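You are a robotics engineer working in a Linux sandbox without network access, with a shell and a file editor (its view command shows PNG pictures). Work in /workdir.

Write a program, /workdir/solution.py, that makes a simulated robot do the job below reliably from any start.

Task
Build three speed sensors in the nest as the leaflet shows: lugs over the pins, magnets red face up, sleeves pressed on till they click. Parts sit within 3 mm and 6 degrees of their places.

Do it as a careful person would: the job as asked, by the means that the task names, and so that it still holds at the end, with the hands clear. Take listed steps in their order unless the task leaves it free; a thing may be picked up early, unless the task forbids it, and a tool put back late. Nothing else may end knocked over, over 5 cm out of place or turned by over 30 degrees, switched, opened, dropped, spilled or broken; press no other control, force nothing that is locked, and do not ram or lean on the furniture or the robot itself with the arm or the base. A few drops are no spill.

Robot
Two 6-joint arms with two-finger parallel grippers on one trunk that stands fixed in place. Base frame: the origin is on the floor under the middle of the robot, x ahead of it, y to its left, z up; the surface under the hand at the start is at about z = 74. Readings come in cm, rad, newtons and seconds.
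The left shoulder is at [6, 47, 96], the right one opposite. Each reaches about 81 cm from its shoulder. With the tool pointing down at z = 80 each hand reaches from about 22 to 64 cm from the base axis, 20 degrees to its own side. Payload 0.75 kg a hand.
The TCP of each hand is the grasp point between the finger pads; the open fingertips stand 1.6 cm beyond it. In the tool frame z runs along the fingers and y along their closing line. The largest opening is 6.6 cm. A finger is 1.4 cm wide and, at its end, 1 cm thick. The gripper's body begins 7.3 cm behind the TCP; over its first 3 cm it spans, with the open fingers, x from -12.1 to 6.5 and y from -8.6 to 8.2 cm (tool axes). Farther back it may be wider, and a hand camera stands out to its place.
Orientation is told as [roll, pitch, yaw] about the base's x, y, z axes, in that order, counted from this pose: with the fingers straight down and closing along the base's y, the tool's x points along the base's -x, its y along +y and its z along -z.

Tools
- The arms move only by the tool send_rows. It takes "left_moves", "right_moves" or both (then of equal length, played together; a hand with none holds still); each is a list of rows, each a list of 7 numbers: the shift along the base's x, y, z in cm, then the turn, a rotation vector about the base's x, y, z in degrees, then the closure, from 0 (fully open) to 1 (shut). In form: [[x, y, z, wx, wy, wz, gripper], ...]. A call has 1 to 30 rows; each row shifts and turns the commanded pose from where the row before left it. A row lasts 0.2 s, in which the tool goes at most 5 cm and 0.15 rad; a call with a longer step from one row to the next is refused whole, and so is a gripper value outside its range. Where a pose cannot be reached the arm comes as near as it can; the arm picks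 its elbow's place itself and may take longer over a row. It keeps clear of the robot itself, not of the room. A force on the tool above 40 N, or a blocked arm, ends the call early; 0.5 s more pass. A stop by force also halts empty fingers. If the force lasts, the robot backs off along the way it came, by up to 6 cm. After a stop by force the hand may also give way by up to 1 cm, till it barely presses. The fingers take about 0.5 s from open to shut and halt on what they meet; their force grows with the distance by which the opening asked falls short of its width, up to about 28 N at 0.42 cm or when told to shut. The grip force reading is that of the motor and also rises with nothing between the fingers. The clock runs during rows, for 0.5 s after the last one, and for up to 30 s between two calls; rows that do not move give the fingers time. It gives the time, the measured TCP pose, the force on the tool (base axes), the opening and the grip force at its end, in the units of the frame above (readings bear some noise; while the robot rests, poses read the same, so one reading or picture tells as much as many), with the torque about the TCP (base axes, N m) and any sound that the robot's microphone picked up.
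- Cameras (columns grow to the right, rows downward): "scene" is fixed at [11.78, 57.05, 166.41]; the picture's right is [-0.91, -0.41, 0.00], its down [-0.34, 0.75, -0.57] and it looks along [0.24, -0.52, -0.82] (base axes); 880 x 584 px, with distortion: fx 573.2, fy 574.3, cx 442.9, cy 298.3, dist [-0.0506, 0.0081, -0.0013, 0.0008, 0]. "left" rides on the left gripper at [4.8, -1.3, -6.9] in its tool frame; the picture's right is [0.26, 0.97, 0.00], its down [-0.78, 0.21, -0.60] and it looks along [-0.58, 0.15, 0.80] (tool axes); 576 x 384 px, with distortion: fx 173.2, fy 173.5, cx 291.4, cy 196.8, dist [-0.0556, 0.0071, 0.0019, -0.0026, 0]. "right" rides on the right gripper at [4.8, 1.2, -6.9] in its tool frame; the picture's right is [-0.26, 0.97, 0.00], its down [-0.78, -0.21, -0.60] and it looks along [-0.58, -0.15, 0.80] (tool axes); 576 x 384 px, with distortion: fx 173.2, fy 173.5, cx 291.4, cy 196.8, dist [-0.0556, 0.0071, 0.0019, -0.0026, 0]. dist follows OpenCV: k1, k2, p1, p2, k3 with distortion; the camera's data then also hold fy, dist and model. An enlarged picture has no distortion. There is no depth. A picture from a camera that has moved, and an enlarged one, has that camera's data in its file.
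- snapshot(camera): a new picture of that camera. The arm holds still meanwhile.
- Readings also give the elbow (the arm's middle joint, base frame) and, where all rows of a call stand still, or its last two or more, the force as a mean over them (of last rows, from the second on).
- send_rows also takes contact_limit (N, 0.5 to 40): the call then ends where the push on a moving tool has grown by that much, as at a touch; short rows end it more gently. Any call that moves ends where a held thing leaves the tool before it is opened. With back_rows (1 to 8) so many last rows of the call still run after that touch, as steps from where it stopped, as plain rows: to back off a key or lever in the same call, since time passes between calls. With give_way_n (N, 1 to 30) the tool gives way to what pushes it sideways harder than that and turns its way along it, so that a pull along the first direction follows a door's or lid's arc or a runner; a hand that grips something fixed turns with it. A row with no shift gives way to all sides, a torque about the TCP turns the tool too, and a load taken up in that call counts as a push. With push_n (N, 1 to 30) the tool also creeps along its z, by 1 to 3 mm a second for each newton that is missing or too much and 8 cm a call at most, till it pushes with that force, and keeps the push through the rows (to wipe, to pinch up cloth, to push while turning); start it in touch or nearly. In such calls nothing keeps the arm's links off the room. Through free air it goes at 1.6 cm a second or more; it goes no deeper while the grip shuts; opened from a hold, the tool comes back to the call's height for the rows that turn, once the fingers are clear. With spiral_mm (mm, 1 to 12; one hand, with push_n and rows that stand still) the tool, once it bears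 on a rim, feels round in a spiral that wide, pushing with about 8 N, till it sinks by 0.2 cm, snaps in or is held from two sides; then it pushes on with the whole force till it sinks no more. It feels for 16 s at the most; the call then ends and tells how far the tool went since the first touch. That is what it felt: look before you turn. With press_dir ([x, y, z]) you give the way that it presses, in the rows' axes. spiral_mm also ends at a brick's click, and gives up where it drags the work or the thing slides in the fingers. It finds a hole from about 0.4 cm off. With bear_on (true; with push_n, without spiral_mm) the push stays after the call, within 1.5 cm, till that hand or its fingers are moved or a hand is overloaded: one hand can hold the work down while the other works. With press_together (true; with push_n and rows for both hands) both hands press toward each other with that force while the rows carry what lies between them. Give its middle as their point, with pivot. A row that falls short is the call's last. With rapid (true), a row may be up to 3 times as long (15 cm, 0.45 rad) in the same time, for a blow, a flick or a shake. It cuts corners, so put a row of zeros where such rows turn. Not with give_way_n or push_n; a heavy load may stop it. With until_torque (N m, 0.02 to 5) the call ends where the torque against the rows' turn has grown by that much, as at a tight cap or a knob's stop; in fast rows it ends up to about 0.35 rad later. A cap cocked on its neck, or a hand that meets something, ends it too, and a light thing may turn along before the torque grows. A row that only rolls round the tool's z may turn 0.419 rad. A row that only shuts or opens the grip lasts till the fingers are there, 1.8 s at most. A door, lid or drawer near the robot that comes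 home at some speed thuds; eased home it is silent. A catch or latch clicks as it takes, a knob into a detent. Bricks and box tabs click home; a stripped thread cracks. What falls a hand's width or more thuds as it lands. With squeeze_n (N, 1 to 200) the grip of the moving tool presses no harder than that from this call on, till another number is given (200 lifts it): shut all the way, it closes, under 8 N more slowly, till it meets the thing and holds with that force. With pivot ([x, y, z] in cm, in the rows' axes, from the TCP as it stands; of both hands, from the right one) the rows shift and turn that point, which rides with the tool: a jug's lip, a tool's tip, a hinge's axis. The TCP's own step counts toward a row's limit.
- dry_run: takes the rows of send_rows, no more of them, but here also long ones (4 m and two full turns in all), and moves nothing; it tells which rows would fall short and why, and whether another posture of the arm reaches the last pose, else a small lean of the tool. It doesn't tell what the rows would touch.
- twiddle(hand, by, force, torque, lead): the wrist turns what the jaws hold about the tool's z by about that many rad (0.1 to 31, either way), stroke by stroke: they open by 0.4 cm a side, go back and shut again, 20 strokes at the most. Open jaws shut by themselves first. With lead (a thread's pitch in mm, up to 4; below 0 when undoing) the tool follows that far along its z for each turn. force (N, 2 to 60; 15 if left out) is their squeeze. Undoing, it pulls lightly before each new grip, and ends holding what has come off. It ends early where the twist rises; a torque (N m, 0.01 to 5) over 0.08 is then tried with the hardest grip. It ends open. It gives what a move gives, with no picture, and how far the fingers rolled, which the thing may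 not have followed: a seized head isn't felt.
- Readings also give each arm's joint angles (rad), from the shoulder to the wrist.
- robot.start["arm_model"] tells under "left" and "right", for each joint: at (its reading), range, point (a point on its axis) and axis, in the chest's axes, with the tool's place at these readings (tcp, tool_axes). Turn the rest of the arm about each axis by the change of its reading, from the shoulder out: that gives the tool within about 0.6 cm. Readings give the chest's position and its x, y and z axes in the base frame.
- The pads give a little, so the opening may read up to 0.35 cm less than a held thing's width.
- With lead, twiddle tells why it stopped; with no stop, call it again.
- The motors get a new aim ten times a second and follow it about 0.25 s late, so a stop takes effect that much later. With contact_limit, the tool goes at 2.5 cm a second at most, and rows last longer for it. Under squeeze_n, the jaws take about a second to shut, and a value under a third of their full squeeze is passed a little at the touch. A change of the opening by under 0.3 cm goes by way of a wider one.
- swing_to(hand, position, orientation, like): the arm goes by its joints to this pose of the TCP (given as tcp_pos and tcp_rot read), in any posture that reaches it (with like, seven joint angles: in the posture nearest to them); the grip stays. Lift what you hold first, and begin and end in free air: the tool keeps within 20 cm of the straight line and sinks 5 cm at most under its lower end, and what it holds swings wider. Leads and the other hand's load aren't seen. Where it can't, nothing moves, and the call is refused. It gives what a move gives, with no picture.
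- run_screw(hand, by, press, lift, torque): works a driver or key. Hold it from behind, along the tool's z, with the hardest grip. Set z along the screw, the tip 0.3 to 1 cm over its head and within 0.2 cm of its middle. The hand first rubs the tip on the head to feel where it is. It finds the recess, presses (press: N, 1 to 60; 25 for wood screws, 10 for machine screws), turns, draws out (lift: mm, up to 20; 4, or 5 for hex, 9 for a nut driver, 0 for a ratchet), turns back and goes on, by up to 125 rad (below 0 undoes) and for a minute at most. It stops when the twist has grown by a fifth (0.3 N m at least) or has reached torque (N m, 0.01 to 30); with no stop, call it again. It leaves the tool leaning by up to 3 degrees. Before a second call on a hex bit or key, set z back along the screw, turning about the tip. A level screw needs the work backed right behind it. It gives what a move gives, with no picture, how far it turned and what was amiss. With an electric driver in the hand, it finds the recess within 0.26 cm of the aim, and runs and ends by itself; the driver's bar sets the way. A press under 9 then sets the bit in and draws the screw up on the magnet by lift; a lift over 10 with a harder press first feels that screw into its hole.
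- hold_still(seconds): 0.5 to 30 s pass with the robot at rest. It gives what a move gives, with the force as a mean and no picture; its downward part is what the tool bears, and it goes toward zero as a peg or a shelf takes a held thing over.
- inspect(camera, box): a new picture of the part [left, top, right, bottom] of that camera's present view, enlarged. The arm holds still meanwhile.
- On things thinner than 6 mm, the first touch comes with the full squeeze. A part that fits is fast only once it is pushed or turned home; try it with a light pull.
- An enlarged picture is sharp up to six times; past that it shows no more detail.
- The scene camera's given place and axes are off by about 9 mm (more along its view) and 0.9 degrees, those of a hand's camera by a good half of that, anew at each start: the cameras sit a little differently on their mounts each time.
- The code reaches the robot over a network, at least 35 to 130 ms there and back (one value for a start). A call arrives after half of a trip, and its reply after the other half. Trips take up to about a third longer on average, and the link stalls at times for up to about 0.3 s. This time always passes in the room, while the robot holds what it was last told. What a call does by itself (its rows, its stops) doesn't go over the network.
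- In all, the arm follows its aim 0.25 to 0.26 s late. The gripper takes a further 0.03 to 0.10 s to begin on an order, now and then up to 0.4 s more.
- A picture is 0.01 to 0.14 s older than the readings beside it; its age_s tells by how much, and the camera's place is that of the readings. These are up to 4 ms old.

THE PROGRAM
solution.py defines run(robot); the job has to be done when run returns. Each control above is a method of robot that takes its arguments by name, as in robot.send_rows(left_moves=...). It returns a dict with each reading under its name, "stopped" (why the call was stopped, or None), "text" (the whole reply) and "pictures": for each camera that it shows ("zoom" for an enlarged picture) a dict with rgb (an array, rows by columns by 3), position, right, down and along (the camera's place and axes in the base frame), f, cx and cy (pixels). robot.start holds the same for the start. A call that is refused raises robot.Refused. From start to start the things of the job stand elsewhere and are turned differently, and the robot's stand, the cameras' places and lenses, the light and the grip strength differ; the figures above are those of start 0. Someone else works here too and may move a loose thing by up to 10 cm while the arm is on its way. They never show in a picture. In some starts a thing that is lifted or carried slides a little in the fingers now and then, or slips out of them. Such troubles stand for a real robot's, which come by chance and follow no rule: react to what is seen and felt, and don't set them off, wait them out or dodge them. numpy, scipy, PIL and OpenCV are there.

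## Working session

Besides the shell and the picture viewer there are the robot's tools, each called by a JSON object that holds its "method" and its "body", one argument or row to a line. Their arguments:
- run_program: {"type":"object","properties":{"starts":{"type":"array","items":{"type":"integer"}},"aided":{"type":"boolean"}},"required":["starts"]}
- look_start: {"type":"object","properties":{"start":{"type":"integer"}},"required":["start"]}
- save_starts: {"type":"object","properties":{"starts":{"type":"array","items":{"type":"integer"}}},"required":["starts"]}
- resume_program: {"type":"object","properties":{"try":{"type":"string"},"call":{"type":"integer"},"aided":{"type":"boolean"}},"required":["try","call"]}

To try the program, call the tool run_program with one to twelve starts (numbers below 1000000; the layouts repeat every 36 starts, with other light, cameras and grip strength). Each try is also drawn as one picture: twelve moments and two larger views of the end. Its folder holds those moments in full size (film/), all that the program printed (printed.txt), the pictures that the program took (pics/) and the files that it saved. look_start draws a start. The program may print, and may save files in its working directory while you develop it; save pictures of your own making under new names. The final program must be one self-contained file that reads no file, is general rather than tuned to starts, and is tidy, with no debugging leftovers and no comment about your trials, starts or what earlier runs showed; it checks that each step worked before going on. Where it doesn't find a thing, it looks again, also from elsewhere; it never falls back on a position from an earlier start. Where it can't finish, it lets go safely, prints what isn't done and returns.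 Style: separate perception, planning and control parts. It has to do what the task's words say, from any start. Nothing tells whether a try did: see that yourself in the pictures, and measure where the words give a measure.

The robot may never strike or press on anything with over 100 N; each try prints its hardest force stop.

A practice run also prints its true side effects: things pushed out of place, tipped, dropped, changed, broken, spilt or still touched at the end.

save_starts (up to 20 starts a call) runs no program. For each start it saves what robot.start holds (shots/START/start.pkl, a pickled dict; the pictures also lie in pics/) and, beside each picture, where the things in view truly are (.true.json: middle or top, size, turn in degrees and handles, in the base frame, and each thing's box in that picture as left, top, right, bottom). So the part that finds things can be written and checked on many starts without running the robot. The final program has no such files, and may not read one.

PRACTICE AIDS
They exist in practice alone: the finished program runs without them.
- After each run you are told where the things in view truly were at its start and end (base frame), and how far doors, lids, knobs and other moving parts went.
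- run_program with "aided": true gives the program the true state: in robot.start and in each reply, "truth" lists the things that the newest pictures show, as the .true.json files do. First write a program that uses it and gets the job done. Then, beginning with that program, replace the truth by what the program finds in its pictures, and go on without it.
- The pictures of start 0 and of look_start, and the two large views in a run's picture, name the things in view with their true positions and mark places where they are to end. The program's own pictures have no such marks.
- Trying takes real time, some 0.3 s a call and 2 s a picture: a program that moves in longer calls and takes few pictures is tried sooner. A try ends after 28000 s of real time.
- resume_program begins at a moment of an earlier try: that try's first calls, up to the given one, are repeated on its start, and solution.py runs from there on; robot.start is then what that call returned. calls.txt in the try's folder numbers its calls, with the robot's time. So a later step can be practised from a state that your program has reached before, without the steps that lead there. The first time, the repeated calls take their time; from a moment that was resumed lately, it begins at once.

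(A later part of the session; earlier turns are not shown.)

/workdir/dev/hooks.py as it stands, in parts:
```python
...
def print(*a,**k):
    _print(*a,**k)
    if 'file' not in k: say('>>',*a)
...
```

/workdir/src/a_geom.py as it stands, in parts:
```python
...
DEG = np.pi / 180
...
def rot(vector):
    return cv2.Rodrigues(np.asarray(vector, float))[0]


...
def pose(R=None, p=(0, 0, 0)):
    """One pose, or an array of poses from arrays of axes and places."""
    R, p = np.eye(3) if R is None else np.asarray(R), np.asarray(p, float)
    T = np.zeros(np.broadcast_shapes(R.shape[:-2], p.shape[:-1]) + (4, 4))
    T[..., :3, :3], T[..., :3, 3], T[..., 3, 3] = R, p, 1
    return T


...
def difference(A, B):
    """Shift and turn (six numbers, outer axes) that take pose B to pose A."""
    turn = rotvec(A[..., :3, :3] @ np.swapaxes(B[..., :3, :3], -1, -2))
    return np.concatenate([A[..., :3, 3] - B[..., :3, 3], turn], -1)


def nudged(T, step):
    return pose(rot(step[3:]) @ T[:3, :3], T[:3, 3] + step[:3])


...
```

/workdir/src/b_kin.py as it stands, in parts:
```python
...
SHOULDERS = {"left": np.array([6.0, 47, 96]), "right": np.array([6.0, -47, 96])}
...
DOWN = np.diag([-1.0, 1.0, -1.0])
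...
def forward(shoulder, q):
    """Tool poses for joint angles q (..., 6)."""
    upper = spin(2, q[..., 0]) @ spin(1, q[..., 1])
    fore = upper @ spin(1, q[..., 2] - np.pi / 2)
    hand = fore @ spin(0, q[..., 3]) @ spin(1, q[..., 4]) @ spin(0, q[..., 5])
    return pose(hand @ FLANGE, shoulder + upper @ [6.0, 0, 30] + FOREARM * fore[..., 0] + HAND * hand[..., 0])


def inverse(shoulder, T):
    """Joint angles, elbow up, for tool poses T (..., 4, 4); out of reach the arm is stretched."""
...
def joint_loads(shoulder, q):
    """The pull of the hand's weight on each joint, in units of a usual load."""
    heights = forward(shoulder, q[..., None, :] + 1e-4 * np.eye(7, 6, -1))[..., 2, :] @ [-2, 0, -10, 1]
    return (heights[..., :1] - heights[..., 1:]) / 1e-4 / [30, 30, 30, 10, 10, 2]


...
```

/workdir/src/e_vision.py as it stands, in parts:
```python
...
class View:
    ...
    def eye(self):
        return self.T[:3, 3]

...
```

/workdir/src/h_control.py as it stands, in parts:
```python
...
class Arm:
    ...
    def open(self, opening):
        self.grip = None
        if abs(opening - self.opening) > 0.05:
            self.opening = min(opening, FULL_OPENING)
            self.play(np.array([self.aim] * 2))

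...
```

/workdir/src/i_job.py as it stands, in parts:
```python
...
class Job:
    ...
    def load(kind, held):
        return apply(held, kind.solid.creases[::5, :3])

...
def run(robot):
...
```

```bash
cd /workdir && cut -c1-180 runs/017_start0/log.txt | head -150
```

```text
[349 580s] STATE ring
[349 580s] MOVE ring [30.2  -1.56 74.44] tilt 0.0 yaw -0 to 2 stops 2
[349 580s]   grasp left cost 0.0 d 2.71 lean 0 az -60 q [-1.11  0.93  1.1  -0.    1.11 -0.06]
[351 584s]   #0 confirm ring e0.95 c1.00 n184 moved [ 0.   -0.01 -0.1 ] [-0.12 -0.23  0.  ]
[351 584s]   grasp left cost 0.0 d 2.71 lean -0 az -60 q [-1.11  0.93  1.1  -0.    1.11 -0.06]
[355 589s]   #1 confirm ring e0.90 c1.00 n365 moved [0.03 0.02 0.02] [-0.05 -0.12  0.  ]
[362 597s]   lowered(s): left 0.04 off [ 0.04 -0.12] turn [-1.1  -0.75  0.04] F [1.6, -3.6, 4.0]
[365 601s]   lowered(s): left 2.01 off [ 0.19 -0.32] turn [-0.6  -0.03 -0.02] F [5.1, -11.4, -2.3]
[365 601s]   lined up: off [ 0.19 -0.32  2.01]
[366 602s]   closed 0.69 0.0
[367 604s] >> Setback: the fingers did not close on the ring
[368 606s] STATE ring
[377 619s]   #2 identify ring e0.92 c1.00 n371 [30.2  -1.57 74.36] tilt 0.2 yaw 0
[377 619s] MOVE ring [30.2  -1.57 74.36] tilt 0.0 yaw -0 to 2 stops 2
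[377 619s]   grasp left cost 0.0 d 2.71 lean 0 az -60 q [-1.11  0.93  1.1  -0.    1.11 -0.06]
[379 622s]   #3 confirm ring e0.92 c1.00 n184 moved [ 0.01 -0.02 -0.  ] [-0.09 -0.38 -0.  ]
[379 622s]   grasp left cost 0.0 d 2.71 lean -0 az -60 q [-1.11  0.93  1.09  0.    1.11 -0.06]
[383 628s]   #4 confirm ring e0.90 c1.00 n365 moved [0.01 0.04 0.01] [-0.08 -0.22 -0.  ]
[390 635s]   lined up: off [ 0.04 -0.06 -0.05]
[391 636s]   closed 2.62 17.6
[393 639s]   #5 held ring e0.79 c1.00 n169 moved [-0.    0.01 -0.01] [-0.06 -0.37  0.  ]
[393 639s]   stop ('[41.78  9.48 77.4 ] tilt 0.0 yaw 15', True)
[395 642s]   #6 fit_station head e0.72 c0.92 n210 moved [ 0.01 -0.05 -0.03] [ 0.   -0.01  0.25]
[396 642s]   #7 held ring e0.82 c1.00 n168 moved [-0.  0. -0.] [ 0.1  -0.05 -0.  ]
[402 650s]   lowered(s): left -0.03 off [-0.1   0.11] turn [0.6  0.59 0.07] F [-10.8, 10.7, 3.2]
[407 656s]   lowered(s): left 1.17 off [ 0.11 -0.07] turn [-0.46 -0.69 -0.38] F [11.0, -11.8, -1.5]
[407 656s]   lined up: off [ 0.11 -0.07  1.17]
[409 658s]   lowered: left 2.96 off [ 0.23 -0.22] turn [-0.9  -1.15 -0.36] F [3.3, -4.0, 0.0]
[411 660s]   stop ('[41.78  9.48 77.4 ] tilt 0.0 yaw 15', True)
[413 662s]   #8 fit_station head e0.71 c0.98 n208 moved [ 0.02 -0.08 -0.02] [ 0.   -0.04  0.23]
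[414 662s]   #9 held ring e0.79 c1.00 n169 moved [ 0.  0. -0.] [ 0.02 -0.01  0.  ]
[420 669s]   lowered(s): left 0.01 off [-0.19  0.13] turn [0.78 0.56 0.32] F [-9.9, 10.4, 3.0]
[423 673s]   lowered(s): left 1.72 off [ 0.24 -0.23] turn [-0.42 -0.12  0.2 ] F [11.4, -13.4, -1.6]
[423 673s]   lined up: off [ 0.24 -0.23  1.72]
[425 675s]   lowered: left 3.47 off [ 0.36 -0.35] turn [-1.01 -0.67  0.22] F [8.1, -8.2, 0.2]
[427 678s]   stop ('[41.78  9.48 77.4 ] tilt 0.0 yaw 15', True)
[429 679s]   #10 fit_station head e0.69 c0.93 n209 moved [ 0.02 -0.06 -0.03] [ 0.03 -0.04  0.26]
[430 679s]   #11 held ring e0.81 c1.00 n168 moved [-0.  0.  0.] [-0.02 -0.   -0.  ]
[436 687s]   lowered(s): left -0.13 off [-0.23  0.14] turn [ 0.75  0.43 -0.79] F [-10.9, 11.8, 3.3]
[440 691s]   lowered(s): left 1.35 off [ 0.11 -0.16] turn [-0.62 -0.45  0.47] F [11.9, -12.3, -1.8]
[440 691s]   lined up: off [ 0.11 -0.16  1.35]
[442 693s]   lowered: left 3.10 off [ 0.2  -0.27] turn [-1.09 -0.95  0.61] F [8.4, -8.8, 0.1]
[444 696s]   stop ('[41.78  9.48 77.4 ] tilt 0.0 yaw 15', True)
[446 698s]   #12 fit_station head e0.73 c0.98 n208 moved [ 0.01 -0.05 -0.02] [ 0.02 -0.03  0.22]
[447 698s]   #13 held ring e0.82 c1.00 n168 moved [-0.  0.  0.] [0.01 0.04 0.  ]
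[453 705s]   lowered(s): left 0.01 off [-0.04  0.08] turn [0.4  0.44 0.11] F [-10.8, 11.9, 3.3]
[456 709s]   lowered(s): left 1.66 off [ 0.27 -0.2 ] turn [-0.39 -0.55 -0.36] F [9.2, -9.2, -1.6]
[456 709s]   lined up: off [ 0.27 -0.2   1.66]
[458 711s]   lowered: left 3.44 off [ 0.4  -0.36] turn [-0.99 -1.09 -0.34] F [8.2, -8.6, -0.3]
[460 713s] >> Setback: the ring does not go in
[460 713s]   stop ('[53. 20. 74.] tilt 0.0 yaw 30', False)
[462 717s]   #14 held ring e0.80 c1.00 n169 moved [ 0. -0. -0.] [-0.04 -0.02 -0.  ]
[469 727s]   lowered: left 0.38 off [-0.48  0.35] turn [ 0.08  0.34 -0.06] F [-12.3, 8.0, 13.3]
[474 734s]   #15 fit_station head e0.88 c1.00 n196 moved [ 0.05 -0.02  0.01] [ 0.05 -0.08  0.21]
[474 734s]   gauge 2 0.01
[474 734s] STATE ring
[474 734s] MOVE ring [52.53 20.35 74.43] tilt 0.4 yaw 30 to 2 stops 2
[474 734s]   grasp left cost 0.0 d 2.71 lean -0 az -29 q [-0.52  0.91  1.13 -0.    1.1  -0.02]
[476 738s]   #16 confirm ring e0.96 c1.00 n184 moved [-0.36 -0.54  0.09] [-0.26 -0.68  0.03]
[476 738s]   #17 recheck other e0.00 c0.00 n0 moved [0. 0. 0.] [0. 0. 0.]
[476 738s]   grasp left cost 0.0 d 2.71 lean -0 az -30 q [-0.53  0.91  1.15  0.    1.09 -0.01]
[480 743s]   #18 confirm ring e0.91 c1.00 n365 moved [-0.01  0.02  0.02] [-0.1  -0.3   0.01]
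[486 750s]   lined up: off [-0.   -0.01  0.08]
[487 752s]   closed 2.57 16.6
[489 755s]   #19 held ring e0.81 c1.00 n165 moved [ 0.01  0.04 -0.02] [-0.05 -0.34  0.  ]
[489 755s]   stop ('[41.78  9.48 77.4 ] tilt 0.0 yaw 14', True)
[491 757s]   #20 fit_station head e0.74 c0.98 n208 moved [ 0.03 -0.05 -0.01] [ 0.05 -0.05  0.21]
[492 757s]   #21 held ring e0.81 c1.00 n165 moved [-0. -0. -0.] [-0.04 -0.04  0.  ]
[498 765s]   lowered(s): left 0.02 off [-0.11  0.09] turn [0.7  0.25 0.08] F [-11.7, 11.3, 2.9]
[501 769s]   lowered(s): left 1.58 off [ 0.18 -0.24] turn [-0.42 -0.27 -0.09] F [11.8, -12.6, -1.7]
[501 769s]   lined up: off [ 0.18 -0.24  1.58]
[504 772s]   lowered: left 3.05 off [ 0.25 -0.3 ] turn [-1.09 -0.82 -0.06] F [8.4, -7.7, 0.0]
[506 774s]   stop ('[41.78  9.48 77.4 ] tilt 0.0 yaw 14', True)
[508 776s]   #22 fit_station head e0.69 c0.88 n209 moved [ 0.02 -0.08 -0.01] [ 0.05 -0.03  0.22]
[509 776s]   #23 held ring e0.85 c1.00 n165 moved [-0.  0.  0.] [0.11 0.09 0.  ]
[515 783s]   lowered(s): left 0.09 off [-0.07  0.04] turn [0.76 0.37 0.07] F [-10.3, 11.4, 2.2]
[518 787s]   lowered(s): left 1.48 off [-0.04 -0.06] turn [-0.36 -0.23  0.02] F [11.1, -11.2, -2.1]
[518 787s]   lined up: off [-0.04 -0.06  1.48]
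[520 789s]   lowered: left 3.30 off [ 0.13 -0.21] turn [-0.91 -0.81  0.04] F [7.6, -6.9, 1.0]
[522 792s]   stop ('[41.78  9.48 77.4 ] tilt 0.0 yaw 14', True)
[524 793s]   #24 fit_station head e0.75 c0.98 n208 moved [ 0.02 -0.06 -0.02] [ 0.04 -0.01  0.23]
[525 793s]   #25 held ring e0.84 c1.00 n165 moved [ 0.   -0.01 -0.  ] [-0.14 -0.13 -0.  ]
[531 801s]   lowered(s): left 0.01 off [-0.08  0.09] turn [0.66 0.97 0.06] F [-11.4, 11.2, 3.5]
[534 804s]   lowered(s): left 1.70 off [-0.03  0.08] turn [0.19 0.08 0.04] F [-5.3, 5.4, -2.0]
[534 804s]   lined up: off [-0.03  0.08  1.7 ]
[536 806s]   lowered: left 3.69 off [ 0.3  -0.21] turn [-0.63 -0.79  0.06] F [2.6, -3.4, 1.1]
[538 809s]   stop ('[41.78  9.48 77.4 ] tilt 0.0 yaw 14', True)
[540 810s]   #26 fit_station head e0.70 c0.98 n209 moved [ 0.02 -0.07 -0.02] [ 0.03 -0.05  0.28]
[541 810s]   #27 held ring e0.81 c1.00 n165 moved [-0.  0.  0.] [ 0.07  0.09 -0.  ]
[547 818s]   lowered(s): left -0.03 off [-0.06  0.1 ] turn [ 0.27  0.74 -0.25] F [-11.0, 10.4, 3.0]
[551 823s]   lowered(s): left 1.44 off [ 0.18 -0.14] turn [-0.44 -0.64 -0.26] F [11.2, -11.9, -2.1]
[551 823s]   lined up: off [ 0.18 -0.14  1.44]
[553 825s]   lowered: left 3.19 off [ 0.29 -0.25] turn [-0.95 -1.1  -0.24] F [8.5, -8.2, 0.9]
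[555 827s] >> Setback: the ring does not go in
[555 827s]   stop ('[53. 20. 74.] tilt 0.0 yaw 29', False)
[557 831s]   #28 held ring e0.81 c1.00 n165 moved [-0.  0.  0.] [0.03 0.   0.  ]
[564 841s]   lowered: left 0.31 off [-0.37  0.22] turn [ 0.04 -0.4  -0.47] F [-2.2, 1.8, 17.2]
[569 848s]   #29 fit_station head e0.85 c1.00 n203 moved [ 0.05 -0.02  0.02] [ 0.03 -0.08  0.23]
[569 848s]   gauge 2 0.02
[569 848s] STATE ring
[569 848s] MOVE ring [ 30.72 -13.06  74.38] tilt 0.0 yaw 0 to 0 stops 2
[569 848s]   grasp right cost 0.0 d 2.71 lean 0 az 60 q [ 0.94  0.59  1.79  0.    0.76 -0.11]
[572 858s]   #30 confirm ring e0.89 c1.00 n184 moved [0.02 0.03 0.05] [ 0.27 -0.18  0.  ]
[572 858s]   #31 recheck other e1.00 c1.00 n8 moved [0.11 0.15 0.  ] [0.   0.   0.01]
[572 858s]   grasp right cost 0.0 d 2.71 lean 0 az 60 q [ 0.94  0.59  1.79  0.    0.76 -0.11]
[576 864s]   #32 confirm ring e0.87 c1.00 n365 moved [-0.02 -0.01  0.02] [ 0.15 -0.2  -0.01]
[583 871s]   lowered(s): left -0.00 off [0.21 0.27] turn [ 0.68 -0.64 -0.27] F [3.0, 2.4, 4.8]
[586 875s]   lowered(s): left 1.96 off [0.27 0.41] turn [ 0.88 -0.6  -0.2 ] F [3.8, 6.3, -2.5]
[586 875s]   lined up: off [0.27 0.41 1.96]
[587 876s]   closed 0.55 0.0
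[588 877s] >> Setback: the fingers did not close on the ring
[589 880s] STATE ring
[598 895s]   #33 identify ring e0.89 c1.00 n380 [ 30.74 -13.07  74.43] tilt 0.2 yaw 0
[598 895s] MOVE ring [ 30.74 -13.07  74.43] tilt 0.0 yaw 0 to 0 stops 2
[598 895s]   grasp right cost 0.0 d 2.71 lean 0 az 60 q [ 0.94  0.59  1.79  0.    0.76 -0.11]
[600 901s]   #34 confirm ring e0.90 c1.00 n184 moved [ 0.    0.04 -0.03] [ 0.2  -0.14 -0.  ]
[600 901s]   #35 recheck other e1.00 c1.00 n8 moved [0.1  0.16 0.  ] [0.   0.   0.04]
[600 901s]   grasp right cost 0.0 d 2.71 lean 0 az 60 q [ 0.94  0.59  1.79 -0.    0.76 -0.1 ]
[604 906s]   #36 confirm ring e0.86 c1.00 n365 moved [-0.02  0.01  0.02] [ 0.07 -0.13 -0.  ]
[611 914s]   lined up: off [-0.    0.06 -0.16]
[612 916s]   closed 2.59 16.4
[614 919s]   #37 held ring e0.84 c1.00 n165 moved [-0.08 -0.05  0.01] [ 0.39 -0.13  0.  ]
[614 919s]   stop ('[41.82 -5.52 77.4 ] tilt 0.0 yaw -15', True)
[616 922s]   #38 fit_station head e0.69 c0.80 n209 moved [ 0.04 -0.05 -0.03] [ 0.06 -0.01 -0.18]
[617 922s]   #39 held ring e0.78 c1.00 n165 moved [-0.01 -0.01  0.  ] [ 0.07 -0.04 -0.  ]
[624 930s]   lined up: off [0.01 0.01 0.01]
[630 936s]   lowered: left 0.23 off [0.06 0.04] turn [ 0.66 -0.51 -0.32] F [2.5, 2.0, 10.8]
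[636 947s]   #40 fit_station head e0.89 c0.65 n183 moved [ 0.01  0.04 -0.03] [ 0.08 -0.05  0.08]
[636 947s]   #41 top ring e0.79 c1.00 n155 moved [ 0.03 -0.01  0.02] [-0.16  0.42  0.  ]
[636 947s]   gauge 0 0.02
[636 947s] STATE ring
[636 947s] MOVE ring [52.63 20.22 74.36] tilt 0.4 yaw 29 to 2 stops 2
[636 947s]   grasp left cost 0.0 d 2.71 lean 0 az -24 q [-0.52  0.91  1.14  0.    1.09 -0.1 ]
[639 956s]   #42 confirm ring e0.93 c1.00 n184 moved [-0.31 -0.27  0.15] [-0.36 -0.03 -0.12]
[639 956s]   #43 recheck other e0.00 c0.00 n0 moved [0. 0. 0.] [0. 0. 0.]
[639 956s]   grasp left cost 0.1 d 2.71 lean -0 az -30 q [-0.53  0.91  1.14  0.    1.09 -0.  ]
[643 962s]   #44 confirm ring e0.90 c1.00 n364 moved [-0.01  0.01  0.03] [-0.11 -0.35  0.  ]
[651 970s]   lowered(s): left -0.16 off [ 0.18 -0.05] turn [-0.33 -0.95  0.02] F [3.6, -2.5, 8.5]
[654 974s]   lowered(s): left 1.89 off [ 0.3  -0.16] turn [-0.44 -0.76 -0.08] F [5.2, -3.5, -3.2]
[654 974s]   lined up: off [ 0.3  -0.16  1.89]
[655 975s]   closed 0.56 0.0
[656 977s] >> Setback: the fingers did not close on the ring
[657 979s] STATE ring
[666 991s]   #45 identify ring e0.89 c1.00 n371 [52.31 19.91 74.53] tilt 0.2 yaw 0
[666 991s] MOVE ring [52.31 19.91 74.53] tilt 0.0 yaw -0 to 2 stops 2
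[666 991s]   grasp left cost 0.0 d 2.71 lean -0 az -30 q [-0.53  0.91  1.14  0.    1.09 -0.01]
[668 994s]   #46 confirm ring e0.92 c1.00 n184 moved [-0.01  0.03  0.01] [-0.21 -0.38 -0.  ]
[668 994s]   #47 recheck other e0.00 c0.00 n0 moved [0. 0. 0.] [0. 0. 0.]
[668 994s]   grasp left cost 0.0 d 2.71 lean 0 az -30 q [-0.53  0.91  1.14  0.    1.09 -0.01]
[672 1000s]   #48 confirm ring e0.91 c1.00 n366 moved [ 0.    0.01 -0.  ] [-0.19 -0.25  0.  ]
```

```bash
cd /workdir && cat dev/x3.py | head -60; cat > dev/j1.py <<'E'
exec(open('/workdir/dev/core.py').read())
def joints(run,state,side,lo,hi):
    V,F,S=pickle.load(open(f'runs/{run}/log.pkl','rb'))
    st=pickle.load(open(state,'rb'));A=st['arms'][side=='right'];sh=SHOULDERS[side]
    cmd=forward(sh,A['aim']);out=[]
    for n,kw,r in S:
        rows=kw.get(side+'_moves')
        if rows is None: continue
        aims=[]
        for row in rows:
            cmd=nudged(cmd,np.r_[row[:3],np.array(row[3:6])*DEG]);aims.append(inverse(sh,cmd))
        T=pose(Rotation.from_euler('xyz',r[side+'_tcp_rot']).as_matrix()@DOWN,r[side+'_tcp_pos'])
        q=inverse(sh,T);out.append((n,np.array(aims),q,T,r))
        if lo<=n<=hi: print(n,len(rows),'aim',(aims[-1]*1e3).round().astype(int),'q-aim',((q-aims[-1])*1e3).round().astype(int),'tcp',T[:3,3].round(2),'cmd-tcp',(cmd-T)[:3,3].round(2),r[side+'_wrist_force'])
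    return out
if __name__=='__main__':
    joints('017_start0','runs/013_start0/state348.pkl','left',350,470)
E
python3 dev/j1.py | sed -n '1,45p;88,100p'
```

```text
def run(robot):
    Dev.log=open('log.txt','w');r=Spy(robot);arm=Arm(r,'right');out=[];rng=np.random.default_rng(1);ter=Terrain([])
    other=Arm(r,'left');other.travel(route(other,ter,pose(tool_axes(0.),[31,47,102])))
    def err(goal):
        rad=unit((goal[:3,3]-arm.shoulder)*[1,1,0]);B=np.array([rad,np.cross(UP,rad),UP]).T
        return np.r_[(apply(arm.tool,FINGERTIP)-apply(goal,FINGERTIP))@B*10,difference(arm.tool,goal)[3:]@B/DEG]
    def sink(drop,miss,gain):
        wrist=(arm.tool[:3,3]-HAND*arm.tool[:3,2]-arm.shoulder)*[1,1,0];R=norm(wrist);out_=unit(wrist);side=np.cross(UP,out_)
        a,t=-miss@out_,-miss@side;lead=(arm.aim-arm.slack_aim(arm.q))[0]*R
        kick=abs(t)>.03
        C=forward(arm.shoulder,arm.aim);sh=-drop*UP+gain*a*out_
        rows=[shifted(C,sh*.7+side*(kick*(np.sign(t)*arm.DEAD_BAND[0]*R+1.6*t)-lead)),shifted(C,sh+side*(kick*t-lead))]
        q=arm.q;arm.play(inverse(arm.shoulder,np.array(rows)))
        if kick: arm.bias[0]+=.4*(arm.q[0]-q[0]-t/R)
    n=0
    while n<14:
        p=np.array([rng.uniform(38,46),rng.uniform(-12,8),87]) if n%3 else np.array([rng.uniform(25,52),rng.uniform(-40,-15),87])
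        goal=pose(tool_axes(rng.uniform(-3.1,3.1) if n%2 else rng.uniform(0,1.5),rng.uniform(-10,30)*DEG),p);q=inverse(arm.shoulder,goal)
        if joint_room(q)<0.05 or joint_room(inverse(arm.shoulder,shifted(goal,7*UP)))<0: continue
        n+=1;say('posture',q)
        arm.travel(route(arm,ter,shifted(goal,6*UP)))
        for tag,drop,gain in(('A',.3,.6),('B',.45,.45)):
            arm.glide(shifted(goal,(9*drop)*UP));say(' glide',err(shifted(goal,9*drop*UP)))
            for k in range(11):
                z=arm.tool[2,3];miss=(apply(arm.tool,FINGERTIP)-apply(goal,FINGERTIP))*[1,1,0]
                sink(drop,miss*(k<9),gain);e=err(goal);e[2]=(z-arm.tool[2,3])*10;say(' ',tag,e,arm.reply['right_wrist_force'][2]);out.append((tag,n,k,e))
            arm.glide(shifted(goal,6*UP))
    pickle.dump(out,open('x.pkl','wb'));pickle.dump((Dev.views,Dev.fits,Dev.steps),open('log.pkl','wb'))
350 9 aim [-1116   771  1061    16  1320   -82] q-aim [ 4  9 -9  8  1  2] tcp [30.39 -1.33 85.36] cmd-tcp [-0.38 -0.03  0.23] [7.9, -16.9, -4.3]
352 2 aim [-1116   771  1061    16  1320   -82] q-aim [ 4  8 -8  8  2  2] tcp [30.38 -1.3  85.39] cmd-tcp [-0.37 -0.06  0.2 ] [-0.7, 1.2, 0.3]
353 4 aim [-1116   832  1037     5  1322   -76] q-aim [  2 -43  11  13   3  -4] tcp [30.15 -1.36 84.97] cmd-tcp [-0.39 -0.03 -2.  ] [-6.1, 13.6, 1.7]
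354 9 aim [-1109   929  1094     3  1181   -73] q-aim [ -3 -52  20   8  -1  -3] tcp [29.98 -1.06 78.36] cmd-tcp [-0.14  0.31 -2.25] [-1.5, 1.5, 4.1]
356 4 aim [-1112   951  1063    12  1174   -82] q-aim [  1 -58  41   6 -10   7] tcp [30.32 -1.31 77.77] cmd-tcp [-0.16 -0.07 -2.07] [-5.1, 9.8, 4.6]
357 2 aim [-1114   958  1064    11  1166   -85] q-aim [  0 -58  41   6 -12   5] tcp [30.15 -1.41 77.34] cmd-tcp [-0.12 -0.03 -2.06] [-5.0, 10.7, 4.5]
358 2 aim [-1114   965  1065    11  1158   -84] q-aim [  0 -57  36   8  -7   2] tcp [30.19 -1.43 76.98] cmd-tcp [-0.16  0.02 -2.11] [-4.9, 11.5, 3.3]
359 2 aim [-1114   972  1067    11  1149   -85] q-aim [  0 -58  36   8 -11   2] tcp [30.22 -1.54 76.67] cmd-tcp [-0.23  0.15 -2.22] [-2.0, 4.7, 4.4]
360 2 aim [-1114   975  1073    11  1140   -84] q-aim [  0 -56  32   7 -15   3] tcp [30.28 -1.61 76.33] cmd-tcp [-0.31  0.31 -2.21] [2.0, -3.8, 4.1]
361 2 aim [-1114   976  1083    11  1129   -84] q-aim [  0 -56  27   7  -9   2] tcp [30.23 -1.53 76.12] cmd-tcp [-0.32  0.35 -2.32] [1.8, -3.2, 4.8]
362 2 aim [-1114   981  1088    11  1119   -84] q-aim [  0 -58  30   7 -11   2] tcp [30.2  -1.46 75.74] cmd-tcp [-0.34  0.36 -2.36] [1.6, -3.6, 4.0]
363 5 aim [-1109   915  1054     4  1191   -76] q-aim [ 0 -4 20  4 -1  5] tcp [30.25 -1.46 77.62] cmd-tcp [ 0.19 -0.51  0.31] [-2.3, 3.5, -6.5]
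364 2 aim [-1112   919  1059     4  1182   -78] q-aim [  2 -10  16   4   7   5] tcp [30.27 -1.49 77.67] cmd-tcp [ 0.04 -0.49 -0.12] [-0.5, 0.6, -3.3]
365 2 aim [-1111   924  1065     4  1171   -78] q-aim [  1 -16  10   6   7   4] tcp [30.37 -1.67 77.7 ] cmd-tcp [-0.09 -0.25 -0.59] [5.1, -11.4, -2.3]
366 3 aim [-1112   936  1057     7  1180   -80] q-aim [  1 -28  24   9  -7  -3] tcp [30.4  -1.57 77.54] cmd-tcp [-0.18 -0.19 -0.89] [4.2, -7.5, -1.6]
367 2 aim [-1112   936  1057     7  1180   -80] q-aim [  1 -28  23   9  -6  -4] tcp [30.4  -1.58 77.55] cmd-tcp [-0.18 -0.18 -0.9 ] [-1.8, 3.0, -0.3]
368 9 aim [-1112   818  1006    10  1324   -88] q-aim [ 1 14 -4  5  5  1] tcp [30.54 -1.94 83.94] cmd-tcp [-0.05 -0.21  0.67] [-0.7, 0.6, -6.9]
369 8 aim [-1202   552  1099     5  1347     6] q-aim [  5  29 -50   5  23   0] tcp [25.98 -3.44 96.19] cmd-tcp [-0.57  0.46  0.02] [7.6, -19.3, 1.6]
370 2 aim [-1202   552  1099     5  1347     6] q-aim [  5  28 -48   5  21   0] tcp [25.98 -3.45 96.22] cmd-tcp [-0.57  0.47 -0.01] [-2.2, 5.7, -2.9]
372 8 aim [-965  550 1082   16 1539   -3] q-aim [ -4  31 -53   3  26   4] tcp [35.06  5.34 96.63] cmd-tcp [-0.24  0.61  0.01] [5.1, -8.3, -3.3]
374 10 aim [-1246   799  1099     8  1304   207] q-aim [ 10 -34 -16  -6  18   6] tcp [23.56 -3.43 85.28] cmd-tcp [-0.54  0.36 -2.26] [0.0, 2.6, 3.0]
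376 9 aim [-960  933  830   22 1432  128] q-aim [  1 -38  12  -2  -3   9] tcp [38.62  1.14 85.17] cmd-tcp [-0.11  0.18 -1.79] [-13.0, 18.9, 0.1]
378 6 aim [-1120   798  1053    14  1311   -89] q-aim [ 3  3 -2  8  9  7] tcp [30.04 -1.3  84.26] cmd-tcp [-0.24 -0.28  0.08] [10.6, -20.8, -3.1]
380 2 aim [-1120   798  1053    14  1311   -89] q-aim [ 3  1 -2  8  8  0] tcp [30.02 -1.33 84.32] cmd-tcp [-0.22 -0.25  0.02] [5.0, -8.5, -4.2]
381 4 aim [-1111   847  1029    10  1323   -80] q-aim [ -5 -48  17  12  -1  -9] tcp [30.13 -1.37 84.48] cmd-tcp [-0.03  0.12 -2.1 ] [-5.5, 9.7, 1.8]
382 9 aim [-1109   938  1086     6  1184   -74] q-aim [ -2 -59  32   9 -11   1] tcp [30.06 -0.97 78.12] cmd-tcp [-0.19  0.22 -2.3 ] [-2.9, 2.5, 3.9]
384 4 aim [-1114   958  1054    12  1189   -85] q-aim [  3 -52  29   3  -2   7] tcp [30.24 -1.32 77.59] cmd-tcp [-0.26  0.01 -2.03] [-9.1, 17.3, 2.8]
385 2 aim [-1114   966  1052    12  1183   -85] q-aim [  2 -51  27   8  -3   0] tcp [30.31 -1.37 77.25] cmd-tcp [-0.31  0.05 -2.07] [-1.3, 3.4, 3.3]
386 2 aim [-1116   972  1054    12  1175   -87] q-aim [  0 -53  26  11  -1  -2] tcp [30.18 -1.45 76.98] cmd-tcp [-0.3   0.11 -2.19] [-1.8, 5.0, 4.8]
387 2 aim [-1116   979  1055    11  1167   -87] q-aim [  1 -53  25   9  -2  -1] tcp [30.2  -1.49 76.58] cmd-tcp [-0.34  0.17 -2.21] [-1.9, 4.9, 3.9]
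388 2 aim [-1115   986  1058    11  1157   -86] q-aim [  2 -57  28   9  -5  -1] tcp [30.25 -1.47 76.28] cmd-tcp [-0.39  0.21 -2.35] [2.0, -4.0, 3.6]
389 2 aim [-1115   990  1062    11  1149   -86] q-aim [  1 -56  26   9  -3  -2] tcp [30.22 -1.47 75.99] cmd-tcp [-0.37  0.27 -2.39] [0.2, -0.8, 3.9]
390 2 aim [-1116   995  1065    11  1142   -86] q-aim [  2 -59  31  10  -8  -2] tcp [30.21 -1.42 75.65] cmd-tcp [-0.41  0.25 -2.4 ] [2.0, -3.5, 3.6]
391 3 aim [-1116   966  1073    15  1135   -91] q-aim [  1 -29  28   6 -10   2] tcp [30.18 -1.4  75.47] cmd-tcp [-0.09 -0.19 -0.85] [2.1, -4.3, -0.4]
392 11 aim [-1116   809  1019    13  1318   -87] q-aim [ 0  6 10  7  1 -1] tcp [30.28 -1.7  84.17] cmd-tcp [ 0.02 -0.4   0.58] [0.2, 0.5, -6.5]
394 11 aim [-812  712 1215    7 1230  -43] q-aim [-6  1 -5  9 12 -6] tcp [41.68  9.37 84.41] cmd-tcp [ 0.17  0.04 -0.09] [13.5, -15.0, -1.8]
397 4 aim [-809  712 1218    8 1228  -52] q-aim [-6  0 -6  6  7  1] tcp [41.82  9.39 84.42] cmd-tcp [ 0.11  0.14 -0.15] [13.0, -14.5, -1.8]
398 5 aim [-809  783 1239    6 1183  -42] q-aim [ -5 -51   8   8   5  -8] tcp [41.58  9.71 82.39] cmd-tcp [-0.19  0.37 -2.41] [1.6, -2.4, 3.5]
399 2 aim [-812  793 1234    5 1179  -45] q-aim [ -2 -50  14   8   5  -4] tcp [41.53  9.75 81.84] cmd-tcp [-0.19  0.13 -2.23] [-3.1, 3.7, 2.7]
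400 2 aim [-812  805 1226    5 1174  -46] q-aim [ -2 -51  22   8   4  -4] tcp [41.48  9.8  81.26] cmd-tcp [-0.05 -0.02 -2.08] [-8.7, 8.7, 3.0]
401 2 aim [-812  817 1216    5 1172  -45] q-aim [ -2 -52  23   8   2  -4] tcp [41.61  9.69 80.89] cmd-tcp [-0.06 -0.03 -2.06] [-10.6, 11.2, 2.9]
402 2 aim [-812  826 1211    5 1169  -45] q-aim [ -2 -52  25   8   2  -4] tcp [41.65  9.64 80.53] cmd-tcp [-0.02 -0.04 -2.03] [-10.8, 10.7, 3.2]
403 5 aim [-814  744 1215    9 1194  -41] q-aim [0 3 3 8 6 1] tcp [41.94  9.4  82.41] cmd-tcp [ 0.08 -0.27  0.25] [3.4, -3.1, -7.4]
404 2 aim [-813  745 1226    9 1182  -40] q-aim [-2  0 -3  8 10 -2] tcp [41.94  9.35 82.36] cmd-tcp [ 0.03 -0.12 -0.07] [12.6, -13.8, -3.4]
405 2 aim [-813  746 1237    8 1170  -40] q-aim [-2  0 -4  8 11 -3] tcp [41.85  9.43 82.06] cmd-tcp [ 0.04 -0.1  -0.13] [13.8, -12.9, -3.6]
454 5 aim [-814  741 1224    8 1184  -37] q-aim [ 1  4  3  8  9 -5] tcp [41.86  9.49 82.29] cmd-tcp [ 0.1  -0.38  0.3 ] [1.7, 0.9, -6.5]
455 2 aim [-812  745 1231    8 1172  -34] q-aim [-2 -1 -4  8 18 -8] tcp [41.89  9.41 82.35] cmd-tcp [ 0.12 -0.18 -0.19] [8.9, -9.3, -3.2]
456 2 aim [-812  749 1241    8 1159  -34] q-aim [ -2  -5 -10   9  19  -8] tcp [41.99  9.35 82.22] cmd-tcp [-0.04 -0.04 -0.51] [9.2, -9.2, -1.6]
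457 2 aim [-811  755 1244    8 1150  -34] q-aim [ -3 -12  -6   9  15  -9] tcp [42.02  9.31 82.09] cmd-tcp [-0.05  0.01 -0.79] [10.3, -10.8, -1.5]
458 2 aim [-812  762 1246    8 1140  -34] q-aim [ -3 -18  -8   9  17  -9] tcp [42.1   9.2  82.04] cmd-tcp [-0.14  0.12 -1.17] [8.2, -8.6, -0.3]
459 1 aim [-812  763 1240    6 1144  -40] q-aim [ -2 -21   2  10   8  -3] tcp [42.09  9.2  82.  ] cmd-tcp [-0.09  0.02 -1.05] [1.7, -2.3, -1.1]
460 5 aim [-812  707 1213    6 1200  -40] q-aim [-3 10 -4  7  8  0] tcp [42.24  8.97 84.26] cmd-tcp [ 0.09 -0.09  0.38] [-0.7, 0.8, -7.7]
461 11 aim [-520  837 1049    8 1307   -9] q-aim [ -8 -46  20   4  -9 -11] tcp [52.74 20.01 84.26] cmd-tcp [ 0.01  0.4  -1.91] [-16.6, 9.8, 0.0]
463 4 aim [-519  843 1036    9 1318   -7] q-aim [ -9 -45  19   5  -7 -10] tcp [52.81 20.05 84.28] cmd-tcp [ 0.04  0.4  -1.9 ] [-16.1, 9.7, 0.2]
464 10 aim [-518  962 1098    7 1145   -6] q-aim [ -7 -61  33   6 -10  -6] tcp [52.48 20.35 76.54] cmd-tcp [-0.16  0.41 -2.38] [1.7, -2.0, 4.4]
465 2 aim [-521  969 1098    7 1139   -9] q-aim [ -4 -60  35   6  -8  -4] tcp [52.41 20.4  76.14] cmd-tcp [-0.17  0.23 -2.32] [-1.8, 1.2, 4.4]
466 2 aim [-521  975 1097    7 1134   -8] q-aim [ -4 -58  33   6  -5  -4] tcp [52.37 20.42 75.76] cmd-tcp [-0.13  0.21 -2.27] [-5.4, 2.6, 3.7]
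467 2 aim [-521  981 1096    7 1129   -8] q-aim [ -4 -63  36   6  -2  -4] tcp [52.35 20.43 75.67] cmd-tcp [-0.11  0.2  -2.47] [-12.9, 6.6, 8.6]
```

```bash
cd /workdir && cat > dev/j2.py <<'E'
exec(open('/workdir/dev/core.py').read())
def rd(r,side): return pose(Rotation.from_euler('xyz',r[side+'_tcp_rot']).as_matrix()@DOWN,r[side+'_tcp_pos'])
def series(run,side,S=None):
    n0=int(run.split('start')[1]);st=pickle.load(open(f'/workdir/shots/{n0}/start.pkl','rb'))
    if S is None: S=pickle.load(open(f'/workdir/runs/{run}/log.pkl','rb'))[2]
    sh=SHOULDERS[side];cmd=rd(st,side);out=[];q0=inverse(sh,cmd)
    for n,kw,r in S:
        rows=kw.get(side+'_moves')
        if rows is None: continue
        C=[cmd]
        for row in rows:
            cmd=nudged(cmd,np.r_[row[:3],np.array(row[3:6])*DEG]);C.append(cmd)
        if r['stopped']: break
        T=rd(r,side);q=inverse(sh,T);J=jac(sh,q)
        out.append(dict(n=n,C=np.array(C),q=q,q0=q0,T=T,tau=J.T@np.r_[np.array(r[side+'_wrist_force'])/100,r[side+'_moment']],F=r[side+'_wrist_force'],r=r));q0=q
    return out
def jac(sh,q):
    P=forward(sh,q+1e-5*np.eye(7,6,-1));return (difference(P[1:],P[0])/1e-5).T
def fit(D,side,show=True):
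    sh=SHOULDERS[side];C=np.array([d['C'][-1] for d in D]);q=np.array([d['q'] for d in D]);L=joint_loads(sh,q)
    A=[inverse(sh,d['C']) for d in D];last=np.array([a[-1]-a[max(len(a)-4,0)] for a in A]);dq=q-np.array([d['q0'] for d in D])
    ok=(np.abs(dq)>.02)&(np.sign(last)==np.sign(dq))&(np.abs(last)>.004)&np.array([len(a)>4 for a in A])[:,None];s=np.sign(dq)
    def res(x):
        aim=inverse(sh,pose(C[:,:3,:3]@rot(x[3:6]),C[:,:3,3]+x[:3]))
        return q-aim-x[6:12]*L+s*(x[12:18]+x[18:24]*(np.abs(L)-1))
    x=least_squares(lambda x:np.r_[res(x)[ok]/.004,x[:3]/3,x[3:6]/.05,x[6:18]/.05,x[18:]/.01],np.zeros(24),loss='soft_l1').x
    R=res(x)
    if show:
        print(side,len(D),'delta',x[:3].round(2),(x[3:6]*1e3).round(1),'sag',(x[6:12]*1e3).round(1),'dead',(x[12:18]*1e3).round(1),'dl',(x[18:]*1e3).round(1))
        print('   n',ok.sum(0),'res',np.array([1.48*np.median(np.abs(R[ok[:,j],j])) for j in range(6)])*1e3,np.array([R[ok[:,j],j].std() for j in range(6)])*1e3)
    return x,R,ok
if __name__=='__main__':
    for run in('013_start0','016_start0'):
        for side in SHOULDERS:
            D=series(run,side)
            if len(D)>20: fit(D[:400],side)
E
python3 dev/j2.py; ls runs/011_start10 runs/007_start12; python3 -c "
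import pickle;L=pickle.load(open('/workdir/runs/011_start10/log.pkl','rb'));print([(k,c,list(d)[:30] if k=='move' else '') for k,c,d in L[:6]])"
```

```text
left 275 delta [-0.11  0.03  1.14] [ 19.4 -15.9  -0.6] sag [ 0.  16.   4.6 11.9  5.2 17.3] dead [ 2.5 14.9  6.7  0.4  6.4  2.7] dl [-0.1  8.9  7.6 -2.3  4.2 -2. ]
   n [ 91 103 108  76  93  93] res [2.136 3.442 5.459 2.972 4.33  2.484] [2.071 4.283 7.202 2.644 5.254 3.48 ]
right 400 delta [0.22 0.16 0.59] [-19.6  -8.4  -1.9] sag [  0.    7.4  12.1  -1.3   4.6 -92.7] dead [ 2.6 12.5  8.  -4.4  3.4 15.8] dl [ -0.1  12.   -2.  -10.8   0.8  10.8]
   n [183 200 185 165 196 202] res [ 3.994 10.677 19.079  8.461 16.467  9.678] [  95.106  122.581   82.679  133.189  160.641 1057.036]
right 378 delta [-0.11 -0.08  0.82] [-15.7 -15.8  -2.2] sag [  0.   13.8   7.4  12.8   8.7 -10. ] dead [ 4.  15.8  7.9  6.   2.3  2.8] dl [-0.2  6.4  1.5  5.  -0.6 -0.4]
   n [11 52 70 21 69 29] res [2.435 4.829 4.782 2.937 5.605 3.644] [1.59  4.459 5.498 4.078 5.012 5.121]
runs/007_start12:
calls.txt
film
film.png
log.pkl
pics
printed.txt
solution.py

runs/011_start10:
calls.txt
film
film.png
log.pkl
pics
printed.txt
solution.py
[('start', {'left': array([[-9.99975500e-01,  6.99982617e-05, -6.99959284e-03,
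         3.48500000e+01],
       [ 0.00000000e+00,  9.99950000e-01,  9.99983333e-03,
         6.28000000e+00],
       [ 6.99994283e-03,  9.99958834e-03, -9.99925502e-01,
         9.91000000e+01],
       [ 0.00000000e+00,  0.00000000e+00,  0.00000000e+00,
         1.00000000e+00]]), 'right': array([[-9.99948001e-01, -2.05996119e-03, -9.98763342e-03,
         3.58700000e+01],
       [-1.99989867e-03,  9.99979880e-01, -6.01995129e-03,
        -2.14000000e+01],
       [ 9.99983333e-03, -5.99966400e-03, -9.99932001e-01,
         1.01890000e+02],
       [ 0.00000000e+00,  0.00000000e+00,  0.00000000e+00,
         1.00000000e+00]])}, ''), ('move', {'left': array([[ -1.,   0.,   0.,  32.],
       [  0.,   1.,   0.,  46.],
       [  0.,   0.,  -1., 104.],
       [  0.,   0.,   0.,   1.]]), 'right': array([[-9.99948001e-01, -2.05996119e-03, -9.98763342e-03,
         3.58700000e+01],
       [-1.99989867e-03,  9.99979880e-01, -6.01995129e-03,
        -2.14000000e+01],
       [ 9.99983333e-03, -5.99966400e-03, -9.99932001e-01,
         1.01890000e+02],
       [ 0.00000000e+00,  0.00000000e+00,  0.00000000e+00,
         1.00000000e+00]])}, ['stopped', 'clock', 'left_tcp_pos', 'left_tcp_rot', 'left_wrist_force', 'left_moment', 'left_width', 'left_finger_force', 'left_joint angles', 'left_elbow', 'right_tcp_pos', 'right_tcp_rot', 'right_wrist_force', 'right_moment', 'right_width', 'right_finger_force', 'right_joint angles', 'right_elbow', "left joints allow a turn about the tool's z of", 'chest position', 'chest axes', 'truth', 'pictures']), ('move', {'left': array([[ -1.,   0.,   0.,  32.],
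       [  0.,   1.,   0.,  46.],
       [  0.,   0.,  -1., 104.],
       [  0.,   0.,   0.,   1.]]), 'right': array([[ -1.,   0.,   0.,  32.],
       [  0.,   1.,   0., -46.],
       [  0.,   0.,  -1., 104.],
       [  0.,   0.,   0.,   1.]])}, ['stopped', 'clock', 'left_tcp_pos', 'left_tcp_rot', 'left_wrist_force', 'left_moment', 'left_width', 'left_finger_force', 'left_joint angles', 'left_elbow', 'right_tcp_pos', 'right_tcp_rot', 'right_wrist_force', 'right_moment', 'right_width', 'right_finger_force', 'right_joint angles', 'right_elbow', "right joints allow a turn about the tool's z of", 'chest position', 'chest axes', 'truth', 'pictures']), ('snap', {'left': array([[ -1.,   0.,   0.,  32.],
       [  0.,   1.,   0.,  46.],
       [  0.,   0.,  -1., 104.],
       [  0.,   0.,   0.,   1.]]), 'right': array([[ -1.,   0.,   0.,  32.],
       [  0.,   1.,   0., -46.],
       [  0.,   0.,  -1., 104.],
       [  0.,   0.,   0.,   1.]])}, ''), ('move', {'left': array([[ -1.,   0.,   0.,  32.],
       [  0.,   1.,   0.,  46.],
       [  0.,   0.,  -1., 104.],
       [  0.,   0.,   0.,   1.]]), 'right': array([[ -1.,   0.,   0.,  32.],
       [  0.,   1.,   0., -46.],
       [  0.,   0.,  -1., 104.],
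       [  0.,   0.,   0.,   1.]])}, ['stopped', 'clock', 'left_tcp_pos', 'left_tcp_rot', 'left_wrist_force', 'left_mean force', 'left_moment', 'left_width', 'left_finger_force', 'left_joint angles', 'left_elbow', 'right_tcp_pos', 'right_tcp_rot', 'right_wrist_force', 'right_mean force', 'right_moment', 'right_width', 'right_finger_force', 'right_joint angles', 'right_elbow', "right joints allow a turn about the tool's z of", 'chest position', 'chest axes', 'truth', 'pictures']), ('move', {'left': array([[ -1.,   0.,   0.,  32.],
       [  0.,   1.,   0.,  46.],
       [  0.,   0.,  -1., 104.],
       [  0.,   0.,   0.,   1.]]), 'right': array([[ -1.,   0.,   0.,  32.],
       [  0.,   1.,   0., -46.],
       [  0.,   0.,  -1., 104.],
       [  0.,   0.,   0.,   1.]])}, ['stopped', 'clock', 'left_tcp_pos', 'left_tcp_rot', 'left_wrist_force', 'left_mean force', 'left_moment', 'left_width', 'left_finger_force', 'left_joint angles', 'left_elbow', 'right_tcp_pos', 'right_tcp_rot', 'right_wrist_force', 'right_mean force', 'right_moment', 'right_width', 'right_finger_force', 'right_joint angles', 'right_elbow', "right joints allow a turn about the tool's z of", 'chest position', 'chest axes', 'truth', 'pictures'])]
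```

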